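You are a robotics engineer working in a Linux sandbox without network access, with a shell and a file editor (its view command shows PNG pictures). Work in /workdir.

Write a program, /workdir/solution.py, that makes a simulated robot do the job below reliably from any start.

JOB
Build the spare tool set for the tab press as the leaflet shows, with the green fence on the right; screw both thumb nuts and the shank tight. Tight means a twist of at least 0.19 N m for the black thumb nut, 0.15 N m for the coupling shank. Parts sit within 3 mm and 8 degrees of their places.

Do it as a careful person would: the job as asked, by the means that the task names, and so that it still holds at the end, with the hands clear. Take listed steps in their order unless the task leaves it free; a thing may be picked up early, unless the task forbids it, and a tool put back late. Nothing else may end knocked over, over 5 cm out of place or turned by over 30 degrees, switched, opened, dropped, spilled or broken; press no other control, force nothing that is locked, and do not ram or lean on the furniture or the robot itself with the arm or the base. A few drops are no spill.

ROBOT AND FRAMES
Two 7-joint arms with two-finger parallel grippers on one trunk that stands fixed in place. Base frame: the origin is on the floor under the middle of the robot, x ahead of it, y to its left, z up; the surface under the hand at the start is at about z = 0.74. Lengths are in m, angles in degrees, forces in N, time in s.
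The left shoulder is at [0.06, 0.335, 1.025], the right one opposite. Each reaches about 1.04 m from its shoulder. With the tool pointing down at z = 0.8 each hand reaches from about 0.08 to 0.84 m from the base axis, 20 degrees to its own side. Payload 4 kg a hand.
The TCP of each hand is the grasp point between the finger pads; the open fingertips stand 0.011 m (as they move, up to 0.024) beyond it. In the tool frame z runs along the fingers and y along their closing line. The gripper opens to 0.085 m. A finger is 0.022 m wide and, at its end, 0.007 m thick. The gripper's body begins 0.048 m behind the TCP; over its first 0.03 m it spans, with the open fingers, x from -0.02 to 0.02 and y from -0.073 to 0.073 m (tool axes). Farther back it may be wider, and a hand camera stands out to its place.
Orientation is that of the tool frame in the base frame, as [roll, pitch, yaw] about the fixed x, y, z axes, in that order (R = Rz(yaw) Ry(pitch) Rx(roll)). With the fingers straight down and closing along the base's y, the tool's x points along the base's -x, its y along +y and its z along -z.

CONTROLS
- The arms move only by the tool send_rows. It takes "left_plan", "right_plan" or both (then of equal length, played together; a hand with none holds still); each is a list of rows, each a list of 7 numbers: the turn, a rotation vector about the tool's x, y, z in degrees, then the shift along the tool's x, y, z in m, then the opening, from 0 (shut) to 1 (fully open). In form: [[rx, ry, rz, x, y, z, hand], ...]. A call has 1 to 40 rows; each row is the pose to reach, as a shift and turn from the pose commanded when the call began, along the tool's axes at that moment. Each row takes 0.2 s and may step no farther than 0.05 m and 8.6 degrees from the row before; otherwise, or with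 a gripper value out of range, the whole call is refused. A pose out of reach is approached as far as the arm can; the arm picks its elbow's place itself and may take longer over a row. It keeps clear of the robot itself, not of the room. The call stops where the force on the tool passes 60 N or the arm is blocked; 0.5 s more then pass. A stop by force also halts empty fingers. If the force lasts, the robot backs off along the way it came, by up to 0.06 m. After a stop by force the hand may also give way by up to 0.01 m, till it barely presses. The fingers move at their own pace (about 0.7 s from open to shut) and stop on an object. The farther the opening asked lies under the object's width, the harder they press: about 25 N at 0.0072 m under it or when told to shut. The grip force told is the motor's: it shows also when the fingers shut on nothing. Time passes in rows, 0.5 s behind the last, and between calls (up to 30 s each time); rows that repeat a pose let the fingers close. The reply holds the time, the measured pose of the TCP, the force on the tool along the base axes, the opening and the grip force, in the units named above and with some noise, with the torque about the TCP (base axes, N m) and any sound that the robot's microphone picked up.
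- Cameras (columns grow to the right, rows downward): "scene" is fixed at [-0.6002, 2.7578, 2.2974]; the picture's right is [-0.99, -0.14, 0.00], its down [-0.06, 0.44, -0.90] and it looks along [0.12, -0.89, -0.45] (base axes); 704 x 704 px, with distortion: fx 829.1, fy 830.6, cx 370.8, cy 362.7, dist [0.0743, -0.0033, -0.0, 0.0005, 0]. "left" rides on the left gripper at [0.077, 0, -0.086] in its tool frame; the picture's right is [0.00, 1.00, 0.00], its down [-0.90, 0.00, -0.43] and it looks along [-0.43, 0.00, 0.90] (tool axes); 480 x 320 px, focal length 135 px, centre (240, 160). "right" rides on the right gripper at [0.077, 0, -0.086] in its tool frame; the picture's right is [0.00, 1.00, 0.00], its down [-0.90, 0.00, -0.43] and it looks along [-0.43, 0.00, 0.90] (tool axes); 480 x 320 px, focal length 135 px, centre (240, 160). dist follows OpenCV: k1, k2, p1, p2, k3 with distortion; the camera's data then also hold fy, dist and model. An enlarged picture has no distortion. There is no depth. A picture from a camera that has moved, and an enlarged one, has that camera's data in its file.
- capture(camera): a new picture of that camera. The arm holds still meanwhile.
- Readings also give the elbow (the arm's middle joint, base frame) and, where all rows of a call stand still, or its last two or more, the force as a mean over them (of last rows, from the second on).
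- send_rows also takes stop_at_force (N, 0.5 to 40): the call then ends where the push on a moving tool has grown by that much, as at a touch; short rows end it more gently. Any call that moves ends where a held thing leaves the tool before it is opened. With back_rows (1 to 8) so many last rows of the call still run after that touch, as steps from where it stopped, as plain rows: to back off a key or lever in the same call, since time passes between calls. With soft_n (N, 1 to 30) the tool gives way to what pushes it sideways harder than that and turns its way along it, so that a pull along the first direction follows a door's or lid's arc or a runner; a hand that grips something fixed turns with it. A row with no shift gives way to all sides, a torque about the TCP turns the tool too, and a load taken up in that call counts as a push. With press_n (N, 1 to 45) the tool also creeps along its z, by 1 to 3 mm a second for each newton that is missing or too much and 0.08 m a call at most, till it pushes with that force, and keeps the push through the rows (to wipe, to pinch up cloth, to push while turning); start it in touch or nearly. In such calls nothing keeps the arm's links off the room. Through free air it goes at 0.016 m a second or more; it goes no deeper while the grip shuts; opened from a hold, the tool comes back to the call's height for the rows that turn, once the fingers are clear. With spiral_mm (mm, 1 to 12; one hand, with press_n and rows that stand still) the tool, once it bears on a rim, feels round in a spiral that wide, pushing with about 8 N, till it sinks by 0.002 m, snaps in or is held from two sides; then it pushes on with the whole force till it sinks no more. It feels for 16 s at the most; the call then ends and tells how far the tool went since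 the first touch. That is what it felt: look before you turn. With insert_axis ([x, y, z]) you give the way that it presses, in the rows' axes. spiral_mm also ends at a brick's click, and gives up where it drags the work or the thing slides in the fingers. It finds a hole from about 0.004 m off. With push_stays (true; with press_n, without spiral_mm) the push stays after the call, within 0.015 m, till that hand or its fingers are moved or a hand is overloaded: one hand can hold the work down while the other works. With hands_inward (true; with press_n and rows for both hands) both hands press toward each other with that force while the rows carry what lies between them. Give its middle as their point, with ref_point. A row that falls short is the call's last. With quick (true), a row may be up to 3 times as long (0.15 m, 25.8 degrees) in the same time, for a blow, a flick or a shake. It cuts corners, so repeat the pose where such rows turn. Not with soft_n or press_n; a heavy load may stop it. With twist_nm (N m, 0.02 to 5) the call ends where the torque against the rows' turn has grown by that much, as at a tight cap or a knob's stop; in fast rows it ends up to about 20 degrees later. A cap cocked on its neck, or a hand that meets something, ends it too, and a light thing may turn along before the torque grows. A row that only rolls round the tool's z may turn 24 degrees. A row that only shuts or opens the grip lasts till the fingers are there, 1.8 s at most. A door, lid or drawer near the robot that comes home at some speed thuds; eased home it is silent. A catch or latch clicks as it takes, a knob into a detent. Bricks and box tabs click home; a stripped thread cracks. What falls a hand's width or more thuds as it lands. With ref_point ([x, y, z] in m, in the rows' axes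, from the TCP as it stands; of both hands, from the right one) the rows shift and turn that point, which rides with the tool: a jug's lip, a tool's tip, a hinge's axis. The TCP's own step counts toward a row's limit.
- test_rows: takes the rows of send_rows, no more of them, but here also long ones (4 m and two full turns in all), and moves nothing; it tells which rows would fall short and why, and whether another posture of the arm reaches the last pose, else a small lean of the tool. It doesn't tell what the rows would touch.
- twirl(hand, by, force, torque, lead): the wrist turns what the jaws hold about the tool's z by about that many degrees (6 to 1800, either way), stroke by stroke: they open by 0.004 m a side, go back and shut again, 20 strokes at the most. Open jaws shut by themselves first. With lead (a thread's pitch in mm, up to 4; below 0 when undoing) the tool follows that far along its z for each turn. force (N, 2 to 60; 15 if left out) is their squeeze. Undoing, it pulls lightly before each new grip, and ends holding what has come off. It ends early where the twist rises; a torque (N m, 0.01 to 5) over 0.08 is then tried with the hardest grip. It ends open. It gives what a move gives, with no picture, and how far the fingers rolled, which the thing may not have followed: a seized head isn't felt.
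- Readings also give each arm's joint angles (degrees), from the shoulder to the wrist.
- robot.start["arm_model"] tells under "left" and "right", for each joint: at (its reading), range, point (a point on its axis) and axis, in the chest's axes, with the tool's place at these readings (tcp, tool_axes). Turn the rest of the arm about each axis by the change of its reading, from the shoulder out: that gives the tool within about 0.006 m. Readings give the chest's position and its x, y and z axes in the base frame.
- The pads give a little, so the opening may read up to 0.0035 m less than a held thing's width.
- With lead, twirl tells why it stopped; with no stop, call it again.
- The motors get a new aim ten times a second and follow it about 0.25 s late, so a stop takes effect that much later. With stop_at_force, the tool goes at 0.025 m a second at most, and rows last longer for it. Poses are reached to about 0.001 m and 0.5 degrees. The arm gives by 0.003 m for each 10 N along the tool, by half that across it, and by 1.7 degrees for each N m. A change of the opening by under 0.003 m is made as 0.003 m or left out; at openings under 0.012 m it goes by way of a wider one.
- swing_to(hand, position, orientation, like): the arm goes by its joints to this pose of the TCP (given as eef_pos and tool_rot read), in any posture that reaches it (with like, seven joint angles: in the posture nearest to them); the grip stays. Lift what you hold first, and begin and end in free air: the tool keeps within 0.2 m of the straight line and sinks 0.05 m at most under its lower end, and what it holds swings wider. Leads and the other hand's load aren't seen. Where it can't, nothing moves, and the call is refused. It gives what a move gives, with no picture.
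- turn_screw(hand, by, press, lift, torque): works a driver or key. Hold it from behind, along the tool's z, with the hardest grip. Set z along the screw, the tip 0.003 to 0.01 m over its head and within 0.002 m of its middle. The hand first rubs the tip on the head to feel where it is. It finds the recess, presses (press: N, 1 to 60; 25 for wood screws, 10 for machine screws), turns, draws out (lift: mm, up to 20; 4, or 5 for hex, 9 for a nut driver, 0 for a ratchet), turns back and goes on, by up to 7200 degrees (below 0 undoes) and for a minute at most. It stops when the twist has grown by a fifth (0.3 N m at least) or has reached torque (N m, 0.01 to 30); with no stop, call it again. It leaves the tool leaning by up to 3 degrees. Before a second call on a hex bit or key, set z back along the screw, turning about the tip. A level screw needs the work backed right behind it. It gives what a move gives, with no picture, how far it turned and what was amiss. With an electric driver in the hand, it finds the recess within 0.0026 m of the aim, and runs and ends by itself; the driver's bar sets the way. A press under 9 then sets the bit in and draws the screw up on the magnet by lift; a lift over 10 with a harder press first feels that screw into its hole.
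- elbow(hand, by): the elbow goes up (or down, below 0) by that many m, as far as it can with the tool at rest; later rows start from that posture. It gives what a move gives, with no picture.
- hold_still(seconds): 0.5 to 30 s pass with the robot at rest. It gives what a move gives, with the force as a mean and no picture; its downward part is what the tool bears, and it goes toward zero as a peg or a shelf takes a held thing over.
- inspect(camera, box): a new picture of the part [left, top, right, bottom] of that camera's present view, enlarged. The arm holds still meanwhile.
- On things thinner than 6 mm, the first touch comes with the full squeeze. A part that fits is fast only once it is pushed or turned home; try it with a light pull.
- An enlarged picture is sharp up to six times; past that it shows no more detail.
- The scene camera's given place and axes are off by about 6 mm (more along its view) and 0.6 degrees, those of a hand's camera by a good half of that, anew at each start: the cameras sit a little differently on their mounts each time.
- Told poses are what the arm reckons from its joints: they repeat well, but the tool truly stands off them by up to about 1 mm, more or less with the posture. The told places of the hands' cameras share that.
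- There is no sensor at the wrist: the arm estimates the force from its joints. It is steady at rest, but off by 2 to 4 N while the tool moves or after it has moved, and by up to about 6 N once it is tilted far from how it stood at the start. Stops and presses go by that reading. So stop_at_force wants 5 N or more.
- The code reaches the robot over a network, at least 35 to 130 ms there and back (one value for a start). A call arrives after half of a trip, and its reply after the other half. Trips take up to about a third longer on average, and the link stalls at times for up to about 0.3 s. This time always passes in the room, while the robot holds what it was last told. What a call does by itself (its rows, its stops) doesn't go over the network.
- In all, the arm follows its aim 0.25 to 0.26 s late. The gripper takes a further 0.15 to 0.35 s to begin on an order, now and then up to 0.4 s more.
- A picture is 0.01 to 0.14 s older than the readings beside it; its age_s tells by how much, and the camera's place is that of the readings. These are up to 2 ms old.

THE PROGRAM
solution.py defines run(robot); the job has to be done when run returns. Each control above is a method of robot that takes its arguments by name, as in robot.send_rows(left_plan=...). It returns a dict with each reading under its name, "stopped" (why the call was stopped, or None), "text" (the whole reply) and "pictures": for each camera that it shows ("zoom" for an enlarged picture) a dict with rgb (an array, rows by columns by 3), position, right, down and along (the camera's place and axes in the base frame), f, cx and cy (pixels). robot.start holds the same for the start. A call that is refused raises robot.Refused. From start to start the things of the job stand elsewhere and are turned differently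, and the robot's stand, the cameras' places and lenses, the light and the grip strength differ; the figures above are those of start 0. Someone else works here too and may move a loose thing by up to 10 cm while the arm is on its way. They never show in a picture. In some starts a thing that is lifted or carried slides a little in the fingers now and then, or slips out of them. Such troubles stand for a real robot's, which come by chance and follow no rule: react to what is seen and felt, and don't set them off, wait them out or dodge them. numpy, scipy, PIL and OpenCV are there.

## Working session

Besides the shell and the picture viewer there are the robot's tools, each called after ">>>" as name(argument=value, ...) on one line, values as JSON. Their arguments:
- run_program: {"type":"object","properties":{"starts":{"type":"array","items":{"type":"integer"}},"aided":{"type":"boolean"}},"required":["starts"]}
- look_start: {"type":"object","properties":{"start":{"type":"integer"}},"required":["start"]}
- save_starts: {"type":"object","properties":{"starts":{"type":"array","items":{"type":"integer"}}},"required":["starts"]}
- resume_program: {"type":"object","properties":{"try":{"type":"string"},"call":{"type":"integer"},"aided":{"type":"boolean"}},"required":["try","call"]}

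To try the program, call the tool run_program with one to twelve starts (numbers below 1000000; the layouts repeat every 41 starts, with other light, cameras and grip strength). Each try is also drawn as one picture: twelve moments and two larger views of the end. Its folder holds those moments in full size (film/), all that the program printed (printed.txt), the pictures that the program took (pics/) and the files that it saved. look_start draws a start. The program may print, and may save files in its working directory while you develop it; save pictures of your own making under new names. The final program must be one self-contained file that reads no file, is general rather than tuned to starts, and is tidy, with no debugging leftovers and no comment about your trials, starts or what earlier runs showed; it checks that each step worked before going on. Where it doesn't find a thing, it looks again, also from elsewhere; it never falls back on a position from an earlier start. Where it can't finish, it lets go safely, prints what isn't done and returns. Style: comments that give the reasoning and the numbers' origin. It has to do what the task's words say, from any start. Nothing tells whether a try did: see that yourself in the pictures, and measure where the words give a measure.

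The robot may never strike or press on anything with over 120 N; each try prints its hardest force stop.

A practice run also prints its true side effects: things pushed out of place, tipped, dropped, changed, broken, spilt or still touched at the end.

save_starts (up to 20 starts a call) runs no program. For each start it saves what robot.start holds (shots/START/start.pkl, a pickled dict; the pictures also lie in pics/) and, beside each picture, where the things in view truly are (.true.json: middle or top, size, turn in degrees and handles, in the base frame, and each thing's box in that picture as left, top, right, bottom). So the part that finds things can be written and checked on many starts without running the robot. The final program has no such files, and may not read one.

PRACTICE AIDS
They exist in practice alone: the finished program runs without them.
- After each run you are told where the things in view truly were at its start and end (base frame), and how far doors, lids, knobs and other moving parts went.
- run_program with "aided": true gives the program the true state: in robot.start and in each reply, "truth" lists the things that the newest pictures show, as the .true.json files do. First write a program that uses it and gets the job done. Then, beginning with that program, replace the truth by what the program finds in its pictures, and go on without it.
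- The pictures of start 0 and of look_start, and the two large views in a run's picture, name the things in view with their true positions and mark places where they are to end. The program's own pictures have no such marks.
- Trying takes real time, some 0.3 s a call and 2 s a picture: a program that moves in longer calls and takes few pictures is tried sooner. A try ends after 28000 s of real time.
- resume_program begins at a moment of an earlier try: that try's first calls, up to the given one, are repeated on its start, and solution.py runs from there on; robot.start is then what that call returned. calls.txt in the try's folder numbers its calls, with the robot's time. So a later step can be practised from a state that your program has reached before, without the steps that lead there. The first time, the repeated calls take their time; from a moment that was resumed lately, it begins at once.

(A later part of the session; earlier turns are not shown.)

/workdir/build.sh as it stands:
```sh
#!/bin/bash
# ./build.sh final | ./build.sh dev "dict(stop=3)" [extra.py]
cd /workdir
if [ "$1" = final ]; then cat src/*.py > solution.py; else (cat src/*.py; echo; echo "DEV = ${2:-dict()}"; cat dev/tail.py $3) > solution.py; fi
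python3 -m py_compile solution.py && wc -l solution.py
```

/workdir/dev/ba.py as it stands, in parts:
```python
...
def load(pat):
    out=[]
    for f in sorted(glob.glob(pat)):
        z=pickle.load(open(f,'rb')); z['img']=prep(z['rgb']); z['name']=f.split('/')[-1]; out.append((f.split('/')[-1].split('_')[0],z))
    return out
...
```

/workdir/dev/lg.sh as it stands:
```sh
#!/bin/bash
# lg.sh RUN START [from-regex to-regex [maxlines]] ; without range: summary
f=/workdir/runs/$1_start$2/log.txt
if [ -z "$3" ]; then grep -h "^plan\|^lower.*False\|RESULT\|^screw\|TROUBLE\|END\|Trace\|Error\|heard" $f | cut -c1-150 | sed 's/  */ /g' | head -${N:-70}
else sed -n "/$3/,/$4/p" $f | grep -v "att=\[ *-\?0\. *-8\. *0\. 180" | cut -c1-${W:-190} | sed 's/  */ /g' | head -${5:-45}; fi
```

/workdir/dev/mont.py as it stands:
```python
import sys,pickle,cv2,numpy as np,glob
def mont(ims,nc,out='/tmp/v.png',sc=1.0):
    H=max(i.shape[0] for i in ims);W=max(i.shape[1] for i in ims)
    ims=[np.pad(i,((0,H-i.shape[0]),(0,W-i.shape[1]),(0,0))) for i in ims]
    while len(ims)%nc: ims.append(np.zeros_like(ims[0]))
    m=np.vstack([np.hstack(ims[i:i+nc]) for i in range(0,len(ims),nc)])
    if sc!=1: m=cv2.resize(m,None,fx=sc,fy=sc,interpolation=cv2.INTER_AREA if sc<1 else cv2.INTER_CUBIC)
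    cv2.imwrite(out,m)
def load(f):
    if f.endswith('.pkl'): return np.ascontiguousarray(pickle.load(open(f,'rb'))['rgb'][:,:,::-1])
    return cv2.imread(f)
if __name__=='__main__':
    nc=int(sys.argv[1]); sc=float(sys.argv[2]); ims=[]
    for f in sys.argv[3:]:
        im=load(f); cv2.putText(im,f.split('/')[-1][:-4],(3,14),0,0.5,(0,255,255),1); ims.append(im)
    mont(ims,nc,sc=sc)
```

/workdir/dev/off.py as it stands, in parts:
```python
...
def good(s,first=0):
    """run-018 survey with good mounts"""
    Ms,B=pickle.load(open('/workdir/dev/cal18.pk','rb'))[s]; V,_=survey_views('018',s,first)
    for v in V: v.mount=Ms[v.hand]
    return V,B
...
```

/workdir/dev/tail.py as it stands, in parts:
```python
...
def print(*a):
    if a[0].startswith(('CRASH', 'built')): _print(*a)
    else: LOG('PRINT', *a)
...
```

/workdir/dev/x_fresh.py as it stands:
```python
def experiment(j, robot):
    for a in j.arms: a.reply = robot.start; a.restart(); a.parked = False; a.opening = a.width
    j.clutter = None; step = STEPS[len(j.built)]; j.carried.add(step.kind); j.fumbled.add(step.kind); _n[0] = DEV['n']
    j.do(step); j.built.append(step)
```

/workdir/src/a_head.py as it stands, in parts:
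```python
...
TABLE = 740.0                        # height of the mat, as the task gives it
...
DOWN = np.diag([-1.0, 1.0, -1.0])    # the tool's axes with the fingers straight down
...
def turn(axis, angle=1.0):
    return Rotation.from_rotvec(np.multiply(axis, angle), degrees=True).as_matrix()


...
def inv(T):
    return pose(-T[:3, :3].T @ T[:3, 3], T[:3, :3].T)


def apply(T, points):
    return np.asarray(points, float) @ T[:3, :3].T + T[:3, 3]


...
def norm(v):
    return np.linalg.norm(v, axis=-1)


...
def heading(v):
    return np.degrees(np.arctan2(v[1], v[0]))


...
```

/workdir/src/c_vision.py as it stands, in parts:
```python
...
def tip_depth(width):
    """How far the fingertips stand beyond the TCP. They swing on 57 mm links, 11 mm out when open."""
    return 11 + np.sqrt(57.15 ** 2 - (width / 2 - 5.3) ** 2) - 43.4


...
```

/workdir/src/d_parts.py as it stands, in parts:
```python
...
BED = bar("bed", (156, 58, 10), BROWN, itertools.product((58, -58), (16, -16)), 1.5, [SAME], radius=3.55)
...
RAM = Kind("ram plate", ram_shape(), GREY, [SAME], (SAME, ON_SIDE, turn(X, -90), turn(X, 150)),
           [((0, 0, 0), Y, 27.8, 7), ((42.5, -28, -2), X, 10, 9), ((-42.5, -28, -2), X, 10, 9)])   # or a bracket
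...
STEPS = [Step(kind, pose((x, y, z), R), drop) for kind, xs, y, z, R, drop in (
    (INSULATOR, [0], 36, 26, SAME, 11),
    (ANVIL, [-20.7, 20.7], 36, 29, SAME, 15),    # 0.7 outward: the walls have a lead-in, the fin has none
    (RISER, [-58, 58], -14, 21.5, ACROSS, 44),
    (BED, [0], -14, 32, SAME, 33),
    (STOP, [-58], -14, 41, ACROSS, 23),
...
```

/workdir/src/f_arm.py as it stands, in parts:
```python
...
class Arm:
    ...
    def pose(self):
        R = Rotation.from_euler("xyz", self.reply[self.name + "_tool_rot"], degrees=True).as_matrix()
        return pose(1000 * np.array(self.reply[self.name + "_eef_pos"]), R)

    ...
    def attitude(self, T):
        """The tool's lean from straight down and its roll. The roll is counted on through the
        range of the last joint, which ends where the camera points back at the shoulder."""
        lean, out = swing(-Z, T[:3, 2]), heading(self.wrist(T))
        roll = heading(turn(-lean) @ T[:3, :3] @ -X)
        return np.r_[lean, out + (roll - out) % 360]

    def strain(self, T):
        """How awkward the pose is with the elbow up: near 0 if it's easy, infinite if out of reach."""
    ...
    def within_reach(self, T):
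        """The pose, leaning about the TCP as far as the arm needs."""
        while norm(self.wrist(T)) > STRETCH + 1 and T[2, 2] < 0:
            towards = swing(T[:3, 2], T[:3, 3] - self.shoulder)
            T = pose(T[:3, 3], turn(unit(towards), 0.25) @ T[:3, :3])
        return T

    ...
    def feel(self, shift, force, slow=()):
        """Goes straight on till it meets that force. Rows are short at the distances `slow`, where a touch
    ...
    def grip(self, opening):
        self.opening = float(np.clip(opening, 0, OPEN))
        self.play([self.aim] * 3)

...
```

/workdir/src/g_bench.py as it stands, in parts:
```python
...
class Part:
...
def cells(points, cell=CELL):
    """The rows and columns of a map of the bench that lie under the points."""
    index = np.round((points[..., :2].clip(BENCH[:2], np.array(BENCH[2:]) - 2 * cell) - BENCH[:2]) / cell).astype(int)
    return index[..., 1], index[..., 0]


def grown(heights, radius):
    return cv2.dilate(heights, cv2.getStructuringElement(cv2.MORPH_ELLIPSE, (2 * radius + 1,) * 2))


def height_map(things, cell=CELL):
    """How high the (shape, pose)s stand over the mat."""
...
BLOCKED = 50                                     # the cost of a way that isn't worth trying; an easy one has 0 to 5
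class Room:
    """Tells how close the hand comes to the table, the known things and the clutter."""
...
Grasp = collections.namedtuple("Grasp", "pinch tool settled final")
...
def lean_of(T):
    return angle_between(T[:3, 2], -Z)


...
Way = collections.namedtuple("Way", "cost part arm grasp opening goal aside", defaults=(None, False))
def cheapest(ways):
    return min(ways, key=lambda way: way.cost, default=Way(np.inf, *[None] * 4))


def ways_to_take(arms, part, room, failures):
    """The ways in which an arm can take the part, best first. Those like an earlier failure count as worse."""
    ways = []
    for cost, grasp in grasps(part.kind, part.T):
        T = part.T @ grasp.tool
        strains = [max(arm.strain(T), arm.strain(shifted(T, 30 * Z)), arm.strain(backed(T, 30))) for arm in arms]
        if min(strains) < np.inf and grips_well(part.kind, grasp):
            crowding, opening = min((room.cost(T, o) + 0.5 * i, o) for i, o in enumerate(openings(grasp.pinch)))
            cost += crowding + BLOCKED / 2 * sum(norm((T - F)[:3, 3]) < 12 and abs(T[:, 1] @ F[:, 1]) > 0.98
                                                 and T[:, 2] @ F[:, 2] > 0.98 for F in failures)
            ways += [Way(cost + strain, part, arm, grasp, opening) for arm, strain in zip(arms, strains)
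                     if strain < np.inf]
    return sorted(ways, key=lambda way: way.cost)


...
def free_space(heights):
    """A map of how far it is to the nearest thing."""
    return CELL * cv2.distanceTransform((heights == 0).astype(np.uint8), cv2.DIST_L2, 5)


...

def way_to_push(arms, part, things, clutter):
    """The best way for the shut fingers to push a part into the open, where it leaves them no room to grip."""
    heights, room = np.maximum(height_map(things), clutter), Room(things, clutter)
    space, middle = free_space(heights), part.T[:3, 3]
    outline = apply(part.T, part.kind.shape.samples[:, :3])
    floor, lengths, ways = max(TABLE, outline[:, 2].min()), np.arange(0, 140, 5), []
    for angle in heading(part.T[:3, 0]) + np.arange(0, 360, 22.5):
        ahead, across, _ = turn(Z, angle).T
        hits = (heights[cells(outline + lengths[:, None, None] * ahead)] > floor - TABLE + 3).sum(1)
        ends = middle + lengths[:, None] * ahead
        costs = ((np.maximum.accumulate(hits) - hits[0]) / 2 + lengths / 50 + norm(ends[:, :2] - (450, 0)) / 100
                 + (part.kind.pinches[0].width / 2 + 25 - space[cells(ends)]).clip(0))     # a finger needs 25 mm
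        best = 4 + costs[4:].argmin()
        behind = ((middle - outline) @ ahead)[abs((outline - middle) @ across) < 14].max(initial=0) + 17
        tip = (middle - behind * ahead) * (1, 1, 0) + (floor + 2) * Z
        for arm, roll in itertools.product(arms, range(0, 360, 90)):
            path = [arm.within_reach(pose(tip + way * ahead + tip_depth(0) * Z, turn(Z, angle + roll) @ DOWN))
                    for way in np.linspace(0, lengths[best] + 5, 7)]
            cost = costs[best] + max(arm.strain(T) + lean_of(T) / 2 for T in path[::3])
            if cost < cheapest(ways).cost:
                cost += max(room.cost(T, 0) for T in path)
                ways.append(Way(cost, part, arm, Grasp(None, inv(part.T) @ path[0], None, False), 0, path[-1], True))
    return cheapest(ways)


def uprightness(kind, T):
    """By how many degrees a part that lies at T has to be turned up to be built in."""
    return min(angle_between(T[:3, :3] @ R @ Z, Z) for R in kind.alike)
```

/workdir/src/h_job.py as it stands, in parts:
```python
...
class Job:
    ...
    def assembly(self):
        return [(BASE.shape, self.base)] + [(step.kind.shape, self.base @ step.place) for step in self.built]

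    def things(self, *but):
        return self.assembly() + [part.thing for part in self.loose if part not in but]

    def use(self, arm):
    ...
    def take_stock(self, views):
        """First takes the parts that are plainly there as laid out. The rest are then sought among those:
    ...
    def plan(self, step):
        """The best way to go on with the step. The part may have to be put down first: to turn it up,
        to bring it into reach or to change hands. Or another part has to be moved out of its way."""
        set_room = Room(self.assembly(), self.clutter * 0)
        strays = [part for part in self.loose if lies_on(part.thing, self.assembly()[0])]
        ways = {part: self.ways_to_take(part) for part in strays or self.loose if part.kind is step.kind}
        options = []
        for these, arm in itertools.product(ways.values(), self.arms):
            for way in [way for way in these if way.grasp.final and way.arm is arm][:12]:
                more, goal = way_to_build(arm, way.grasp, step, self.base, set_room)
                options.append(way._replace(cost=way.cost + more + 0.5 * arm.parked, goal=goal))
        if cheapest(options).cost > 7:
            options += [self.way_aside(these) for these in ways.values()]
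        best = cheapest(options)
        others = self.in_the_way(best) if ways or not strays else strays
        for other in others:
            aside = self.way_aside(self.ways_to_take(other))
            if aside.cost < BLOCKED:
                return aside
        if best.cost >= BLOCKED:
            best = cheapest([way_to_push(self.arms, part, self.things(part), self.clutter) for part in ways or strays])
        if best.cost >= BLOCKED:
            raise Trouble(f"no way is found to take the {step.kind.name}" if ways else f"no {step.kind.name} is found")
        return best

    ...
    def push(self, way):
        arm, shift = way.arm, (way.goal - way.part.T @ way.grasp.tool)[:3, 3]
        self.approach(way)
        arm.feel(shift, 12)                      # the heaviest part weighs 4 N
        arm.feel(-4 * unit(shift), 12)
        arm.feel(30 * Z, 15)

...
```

```bash
cd /workdir/dev; cat > t25.py <<'EOF'
from off import *
V,B=good(1,272); j=Job(Rb); j.base=B; j.built=STEPS[:5]; j.carried={RAM}; j.take_stock(V)
part=[p for p in j.loose if p.kind is BED][0]
pickle.dump(dict(B=B,loose=[(p.kind.name,p.T) for p in j.loose],clutter=j.clutter),open('/tmp/st1.pk','wb'))
print(part.T[:3,3],heading(part.T[:3,0]),uprightness(BED,part.T),B[:3,3],heading(B[:3,0]))
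h=np.maximum(height_map(j.things(part)),j.clutter)
im=cv2.applyColorMap((h.clip(0,80)*3).astype(np.uint8),cv2.COLORMAP_JET); im[h==0]=0
im[height_map([part.thing])>0]//=2; im[height_map([part.thing])>0]+=np.array([100,100,100],np.uint8)
cv2.imwrite('/tmp/v.png',cv2.resize(im.transpose(1,0,2)[::-1,::-1],None,fx=1.5,fy=1.5,interpolation=cv2.INTER_NEAREST))
EOF
python3 t25.py
```

```text
[672.7 -42.8 745. ] 90.18825698085438 0.00029561956361833316 [584.43 -44.76 740.85] -89.9580435576566
```

View /tmp/v.png

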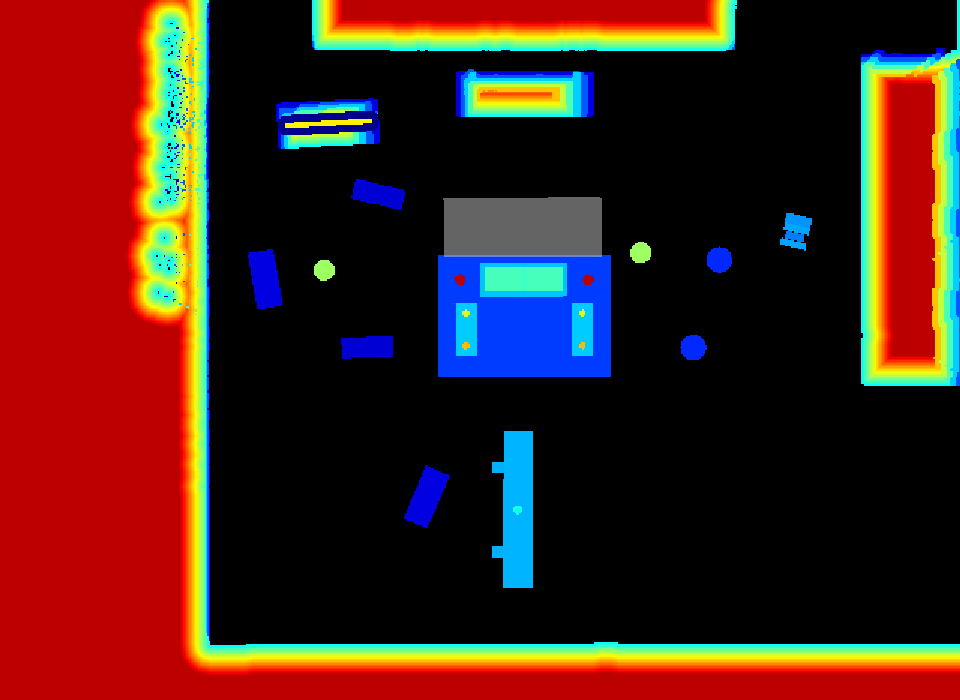

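```bash
cd /workdir; python3 - <<'EOF'
p='src/g_bench.py'; s=open(p).read()
a=s.index('def way_to_push'); b=s.index('def uprightness')
s=s[:a]+'''def way_to_push(arms, part, fixed, loose, clutter):
    """The best way for the shut fingers to push a part into the open, where it leaves them no room to grip.
    It may slide along what is fixed, and shove other loose parts, the lower the better."""
    heights, room = np.maximum(height_map(fixed), clutter), Room(fixed + loose, clutter)
    space, middle = free_space(heights), part.T[:3, 3]
    outline = apply(part.T, part.kind.shape.samples[:, :3])
    floor, lengths, ways = max(TABLE, outline[:, 2].min()), np.arange(0, 140, 5), []
    resistance = np.where(-grown(-heights, 1) > floor - TABLE + 3, 1, height_map(loose) / 200)
    for angle in heading(part.T[:3, 0]) + np.arange(0, 360, 22.5):
        ahead, across, _ = turn(Z, angle).T
        hits = resistance[cells(outline + lengths[:, None, None] * ahead)].sum(1)
        ends = middle + lengths[:, None] * ahead
        costs = (np.maximum.accumulate(hits) - hits[0] + lengths / 50 + norm(ends[:, :2] - (450, 0)) / 100
                 + (part.kind.pinches[0].width / 2 + 25 - space[cells(ends)]).clip(0))     # a finger needs 25 mm
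        best = 4 + costs[4:].argmin()
        behind = ((middle - outline) @ ahead)[abs((outline - middle) @ across) < 14].max(initial=0) + 17
        tip = (middle - behind * ahead) * (1, 1, 0) + (floor + 2) * Z
        for arm, roll in itertools.product(arms, range(0, 360, 90)):
            path = [arm.within_reach(pose(tip + way * ahead + tip_depth(0) * Z, turn(Z, angle + roll) @ DOWN))
                    for way in np.linspace(0, lengths[best] + 5, 7)]
            cost = costs[best] + max(arm.strain(T) + lean_of(T) / 2 for T in path[::3])
            if cost < cheapest(ways).cost:
                cost += max(room.cost(T, 0) for T in path)
                ways.append(Way(cost, part, arm, Grasp(None, inv(part.T) @ path[0], None, False), 0, path[-1], True))
    return cheapest(ways)


'''+s[b:]
open(p,'w').write(s)
p='src/h_job.py'; s=open(p).read()
s=s.replace('''            best = cheapest([way_to_push(self.arms, part, self.things(part), self.clutter) for part in ways or strays])
''','''            best = cheapest([way_to_push(self.arms, part, self.assembly(), self.lying(part), self.clutter)
                             for part in ways or strays])
''').replace('''    def things(self, *but):
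        return self.assembly() + [part.thing for part in self.loose if part not in but]
''','''    def lying(self, *but):
        return [part.thing for part in self.loose if part not in but]

    def things(self, *but):
        return self.assembly() + self.lying(*but)
''')
open(p,'w').write(s)
EOF
cd dev; cat > t26.py <<'EOF'
from off import *
st=pickle.load(open('/tmp/st1.pk','rb')); kinds={k.name:k for k in list(globals().values()) if isinstance(k,Kind)}
j=Job(Rb); j.base=st['B']; j.built=STEPS[:5]; j.carried={RAM}; j.loose=[Part(kinds[n],T) for n,T in st['loose']]; j.clutter=st['clutter']
t=time.time(); w=j.plan(STEPS[5]); print(time.time()-t, w.cost, w.arm.name, w.grasp.pinch, (w.part.T@w.grasp.tool)[:3,3], w.goal[:3,3], w.arm.attitude(w.goal))
EOF
python3 t26.py
```

```text
0.6835410594940186 14.054504311202944 right None [672.39  52.2  766.5 ] [672.85 -87.8  766.5 ] [  0.    -0.     0.   270.19]
```

```bash
cd /workdir; ./build.sh dev "dict(state='/workdir/runs/018_start1/state05.pk', n=308)" dev/x_fresh.py
```

```text
1813 solution.py
```

>>> resume_program(try="018_start1", call=308, aided=true)

```text
start 1: the program ran to its end; ended at 829 s after 151 calls; force stops 0; side effects: none; picture: runs/020_start1/film.png
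truly, at the start (base frame, m): tool base middle [0.585, -0.045, 0.782], turned -90.0 degrees; anvil insulator middle [0.78, -0.289, 0.75], turned -73.0 degrees; bakelite bed middle [0.71, -0.045, 0.745], turned -90.0 degrees; steel anvil middle [0.607, -0.289, 0.748], turned -107.0 degrees; riser bar middle [0.433, -0.024, 0.745], turned -119.0 degrees; end stop middle [0.404, 0.053, 0.744], turned -113.0 degrees; slotted clamp middle [0.706, 0.101, 0.743], turned -13.0 degrees; setting sleeve middle [0.631, 0.155, 0.762], turned 117.0 degrees; steel anvil middle [0.404, -0.11, 0.748], turned -122.0 degrees; riser bar middle [0.551, 0.218, 0.745], turned 30.0 degrees; side fence middle [0.621, 0.214, 0.744], turned 100.0 degrees; slotted clamp middle [0.554, 0.112, 0.743], turned 2.0 degrees; setting sleeve middle [0.648, -0.16, 0.762], turned 19.0 degrees; ram plate middle [0.769, -0.099, 0.765], turned -135.0 degrees; smoked guard middle [0.778, 0.151, 0.769], turned -87.0 degrees; black thumb nut middle [0.641, -0.239, 0.747], turned -179.0 degrees
truly, at the end (base frame, m): tool base middle [0.585, -0.045, 0.782], turned -90.0 degrees; anvil insulator middle [0.621, -0.045, 0.766], turned -90.0 degrees; bakelite bed middle [0.571, -0.045, 0.772], turned -90.0 degrees; steel anvil middle [0.621, -0.024, 0.769], turned -90.0 degrees; riser bar middle [0.571, 0.013, 0.761], turned -90.0 degrees; end stop middle [0.404, 0.053, 0.744], turned -113.0 degrees; slotted clamp middle [0.726, 0.159, 0.743], turned -40.0 degrees; setting sleeve middle [0.631, 0.155, 0.762], turned 117.0 degrees; steel anvil middle [0.621, -0.065, 0.769], turned -90.0 degrees; riser bar middle [0.571, -0.103, 0.761], turned 90.0 degrees; side fence middle [0.621, 0.214, 0.744], turned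 100.0 degrees; slotted clamp middle [0.554, 0.112, 0.743], turned 2.0 degrees; setting sleeve middle [0.648, -0.16, 0.762], turned 19.0 degrees; ram plate middle [0.391, -0.033, 0.758], turned 180.0 degrees; smoked guard middle [0.778, 0.151, 0.769], turned -87.0 degrees; black thumb nut middle [0.641, -0.239, 0.747], turned -179.0 degrees
built 6
```

```bash
cd /workdir; dev/lg.sh 020 1
```

```text
plan [1s] === 5 bed c14.4 aside=1 from [673. -43. 745.] r [ -0. 0. 0. 270.] PUSH to [673. -88. 767.] [ 0. -0. 0. 270.]
plan [1s] === 5 bed c11.6 aside=1 from [673. -55. 745.] r [ -0. -0. 0. 180.] PUSH to [673. -10. 767.] [ 0. -0. 0. 180.]
plan [0s] === 5 bed c4.1 aside=0 from [672. 75. 745.] l [ 0. 0. -0. 90.] w58 skew 0 to [570. -45. 791.] [ 0. 0. -0. 90.]
see_placed [2s] RESULT bed h=-0.7 merit 0.84
END real 495s built 6
```

```bash
cd /workdir; W=200 dev/lg.sh 020 1 'PUSH' 'take_stock' 40 | grep -v "^ [a-z]* [a-z]* *\[" | head -40
```

```text
plan [1s] === 5 bed c14.4 aside=1 from [673. -43. 745.] r [ -0. 0. 0. 270.] PUSH to [673. -88. 767.] [ 0. -0. 0. 270.]
 #347 t=620.4 (35.6s) r 13 p=[672.7 51.8 889.6] att=[ 1. -2. 0. 270.] w=0.0 F=[-0.9, -0.6, -0.7] Mz=0.02 
 merit v348 bed 0.52 at [673.3 -42.8 745. ] up 0 moved 0.7
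 #349 t=621.7 (1.2s) r 2 p=[672.9 51.7 890. ] att=[ 1. -2. 0. 270.] w=0.0 F=[-0.3, -0.8, -0.7] Mz=-0.01 
 #350 t=626.1 (4.5s) r 19 {'stop_at_force': 10} p=[673. 51.9 796.3] att=[ 1. -2. 0. 270.] w=0.0 F=[-0.4, -0.2, 0.9] Mz=0.09 
 merit v351 bed 0.23 at [673.3 -42.8 745. ] up 0 moved 0.0
 #352 t=627.5 (1.5s) r 2 p=[673.1 52.1 796.5] att=[ -0. -0. 0. 270.] w=0.0 F=[1.1, 0.7, 0.5] Mz=0.05 
 #353 t=629.3 (1.9s) r 6 {'stop_at_force': 10} p=[673.3 52. 765.9] att=[ -0. -0. 0. 270.] w=0.0 F=[0.6, 0.8, 1.5] Mz=0.37 
 #354 t=631.1 (2.9s) r 28 {'stop_at_force': 12} p=[673.6 35.8 767.1] att=[ -0. -0. 0. 270.] w=0.0 F=[-0.1, 0.2, -0.5] Mz=0.12 STOP stopped in row
 #355 t=631.9 (1.6s) r 1 {'stop_at_force': 12} p=[673.3 40.1 766. ] att=[ -0. -0. 0. 270.] w=0.0 F=[-0.2, -1.4, 0.3] Mz=-0.02 
 #356 t=633.8 (2.6s) r 6 {'stop_at_force': 15} p=[673.8 40.1 797.2] att=[ -0. -0. 0. 270.] w=0.0 F=[-0.2, -0.3, -0.9] Mz=-0.02 
 #357 t=636.2 (2.4s) r 9 p=[672.9 40.3 960.2] att=[ 3. -5. 0. 270.] w=0.0 F=[-0.2, -0.3, -0.1] Mz=0.02 
 #358 t=641.2 (6.4s) r swing_to p=[ 330. -520.1 999.9] att=[ -0. 0. 0. 160.] w=0.0 F=[0.2, -1.1, 0.4] Mz=0.18 
 #376 t=660.9 (7.1s) l swing_to p=[ 329.9 520.2 1000.2] att=[ 0. -0. 0. 200.] w=49.9 F=[0.0, -2.4, -0.5] Mz=0.01 
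take_stock [29s] 
plan [1s] === 5 bed c11.6 aside=1 from [673. -55. 745.] r [ -0. -0. 0. 180.] PUSH to [673. -10. 767.] [ 0. -0. 0. 180.]
 #393 t=707.9 (39.2s) r 10 p=[ 673.5 -149.7 889.3] att=[ -0. 0. 0. 180.] w=0.0 F=[-1.2, -0.1, -0.3] Mz=0.11 
 merit v394 bed 0.50 at [673.1 -54.2 745. ] up 0 moved 0.5
 #395 t=709.3 (1.4s) r 2 p=[ 673.8 -148.7 889.4] att=[ -0. -0. 0. 180.] w=0.0 F=[-0.2, -0.9, -0.1] Mz=0.06 
 #396 t=713.7 (6.2s) r 19 {'stop_at_force': 10} p=[ 673.5 -149.1 796.7] att=[ -0. -0. 0. 180.] w=0.0 F=[-1.1, 0.1, 1.5] Mz=0.26 
 merit v397 bed 0.48 at [673.1 -54.3 745. ] up 0 moved 0.2
 #398 t=715.1 (1.7s) r 2 p=[ 673.6 -148.9 797.2] att=[ -0. -0. 0. 180.] w=0.0 F=[-1.2, 0.0, 1.5] Mz=0.26 
 #399 t=717.0 (2.5s) r 6 {'stop_at_force': 10} p=[ 673.3 -149.5 766.2] att=[ -0. -0. 0. 180.] w=0.0 F=[0.1, 0.3, 0.3] Mz=0.17 
 #400 t=723.4 (11.9s) r 29 {'stop_at_force': 12} p=[672.6 -9.5 767.4] att=[ -0. -0. 0. 180.] w=0.0 F=[0.7, -4.6, 3.6] Mz=0.09 
 #401 t=724.2 (2.0s) r 1 {'stop_at_force': 12} p=[671.7 -10.9 767.2] att=[ 0. -0. 0. 180.] w=0.0 F=[-0.1, 0.2, 2.6] Mz=0.09 
 #402 t=726.0 (3.0s) r 6 {'stop_at_force': 15} p=[673.1 -13.5 796.6] att=[ 0. -0. 0. 180.] w=0.0 F=[0.1, 0.1, -0.5] Mz=-0.25 
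 #403 t=728.7 (3.8s) r 9 p=[672.5 -13.3 960.2] att=[ 0. -0. 0. 180.] w=0.0 F=[-0.8, -1.0, -0.3] Mz=0.08 
 #404 t=733.8 (7.5s) r swing_to p=[ 330.1 -519.9 1000.2] att=[ -0. 0. 0. 160.] w=0.0 F=[-0.4, -0.2, -0.1] Mz=-0.02 
 #422 t=753.6 (5.3s) l swing_to p=[ 330. 520.7 1000.6] att=[ 0. -0. 0. 200.] w=49.9 F=[0.8, -2.8, -0.6] Mz=0.03 
take_stock [27s] 
```

```bash
cd /workdir; python3 - <<'EOF'
p='src/g_bench.py'; s=open(p).read()
s=s.replace('''def ways_to_take(arms, part, room, failures):
    """The ways in which an arm can take the part, best first. Those like an earlier failure count as worse."""
''','''def bad_omen(T, failures):
    """What it costs that the tool has already failed in a pose like T."""
    return BLOCKED / 2 * sum(norm((T - F)[:3, 3]) < 12 and abs(T[:, 1] @ F[:, 1]) > 0.98 and T[:, 2] @ F[:, 2] > 0.98
                             for F in failures)


def ways_to_take(arms, part, room, failures):
    """The ways in which an arm can take the part, best first."""
''').replace('''            cost += crowding + BLOCKED / 2 * sum(norm((T - F)[:3, 3]) < 12 and abs(T[:, 1] @ F[:, 1]) > 0.98
                                                 and T[:, 2] @ F[:, 2] > 0.98 for F in failures)
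''','''            cost += crowding + bad_omen(T, failures)
''').replace("def way_to_push(arms, part, fixed, loose, clutter):","def way_to_push(arms, part, fixed, loose, clutter, failures):").replace('''            cost = costs[best] + max(arm.strain(T) + lean_of(T) / 2 for T in path[::3])
''','''            cost = costs[best] + max(arm.strain(T) + lean_of(T) / 2 for T in path[::3]) + bad_omen(path[0], failures)
''')
open(p,'w').write(s)
p='src/h_job.py'; s=open(p).read()
s=s.replace("self.lying(part), self.clutter)\n","self.lying(part), self.clutter, self.failures)\n")
s=s.replace('''        arm.feel(shift, 12)                      # the heaviest part weighs 4 N
''','''        start = arm.aim
        if arm.feel(shift, 15) < norm(shift) / 2:                    # the heaviest part weighs 4 N
            self.failures.append(start)
''')
open(p,'w').write(s)
EOF
cd dev; python3 t26.py; cd ..; grep -h "left the tool\|slipped\|slid too far" runs/01[2-8]*/log.txt -l | while read f; do awk -v f=$f '/^plan/{p=$0} /TROUBLE.*(left the tool|slipped|slid too)/{print f, substr(p,1,60), substr($0,1,70)}' $f; done | sed 's/  */ /g' | cut -c1-170; grep -c "^plan" runs/018*/log.txt | tr '\n' ' '; ./build.sh dev "dict()"
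```

```text
0.7624003887176514 14.054504311202944 right None [672.39  52.2  766.5 ] [672.85 -87.8  766.5 ] [  0.    -0.     0.   270.19]
runs/013_start12/log.txt plan [0s] === riser bar [-58. -14. 21.5]: from [722. 224. TROUBLE in build_in: Trouble the left arm was stopped in row 5 (left h
runs/018_start1/log.txt plan [0s] === 5 bed c3.7 aside=0 from [709. -46. 745.] r [ - TROUBLE play the right arm was stopped in row 4 (right hand): the held
runs/018_start1/log.txt plan [1s] === 5 bed c9.9 aside=0 from [688. -42. 745.] r [ - TROUBLE play the right arm was stopped in row 3 (right hand): the held
runs/018_start12/log.txt plan [1s] === 2 anvil c0.3 aside=0 from [326. 43. 748.] r [ TROUBLE play the right arm was stopped in row 5 (right hand): the held
runs/018_start12/log.txt plan [0s] === 5 bed c3.2 aside=0 from [ 688. -133. 745.] r TROUBLE play the right arm was stopped in row 5 (right hand): the held
runs/018_start12/log.txt plan [0s] === 5 bed c3.2 aside=0 from [ 688. -133. 745.] r TROUBLE play the right arm was stopped in row 1 (right hand): the held
runs/018_start2/log.txt plan [1s] === 4 riser bar c0.1 aside=0 from [623. -10. 745.] TROUBLE play the left arm was stopped in row 5 (left hand): the held t
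runs/018_start2/log.txt plan [62s] === 12 sleeve c0.2 aside=0 from [549. -7. 762.] TROUBLE play the right arm was stopped in row 6 (right hand): the held
runs/018_start3/log.txt plan [4s] === 0 insulator c0.0 aside=0 from [356. 117. 750.] TROUBLE play the left arm was stopped in row 5 (left hand): the held t
runs/018_start1/log.txt:17 runs/018_start10/log.txt:35 runs/018_start12/log.txt:21 runs/018_start13/log.txt:14 runs/018_start14/log.txt:25 runs/018_start17/log.txt:21 runs/018_start2/log.txt:21 runs/018_start3/log.txt:30 runs/018_start4/log.txt:38 runs/018_start6/log.txt:0 runs/018_start8/log.txt:25 runs/018_start9/log.txt:21 1816 solution.py
```

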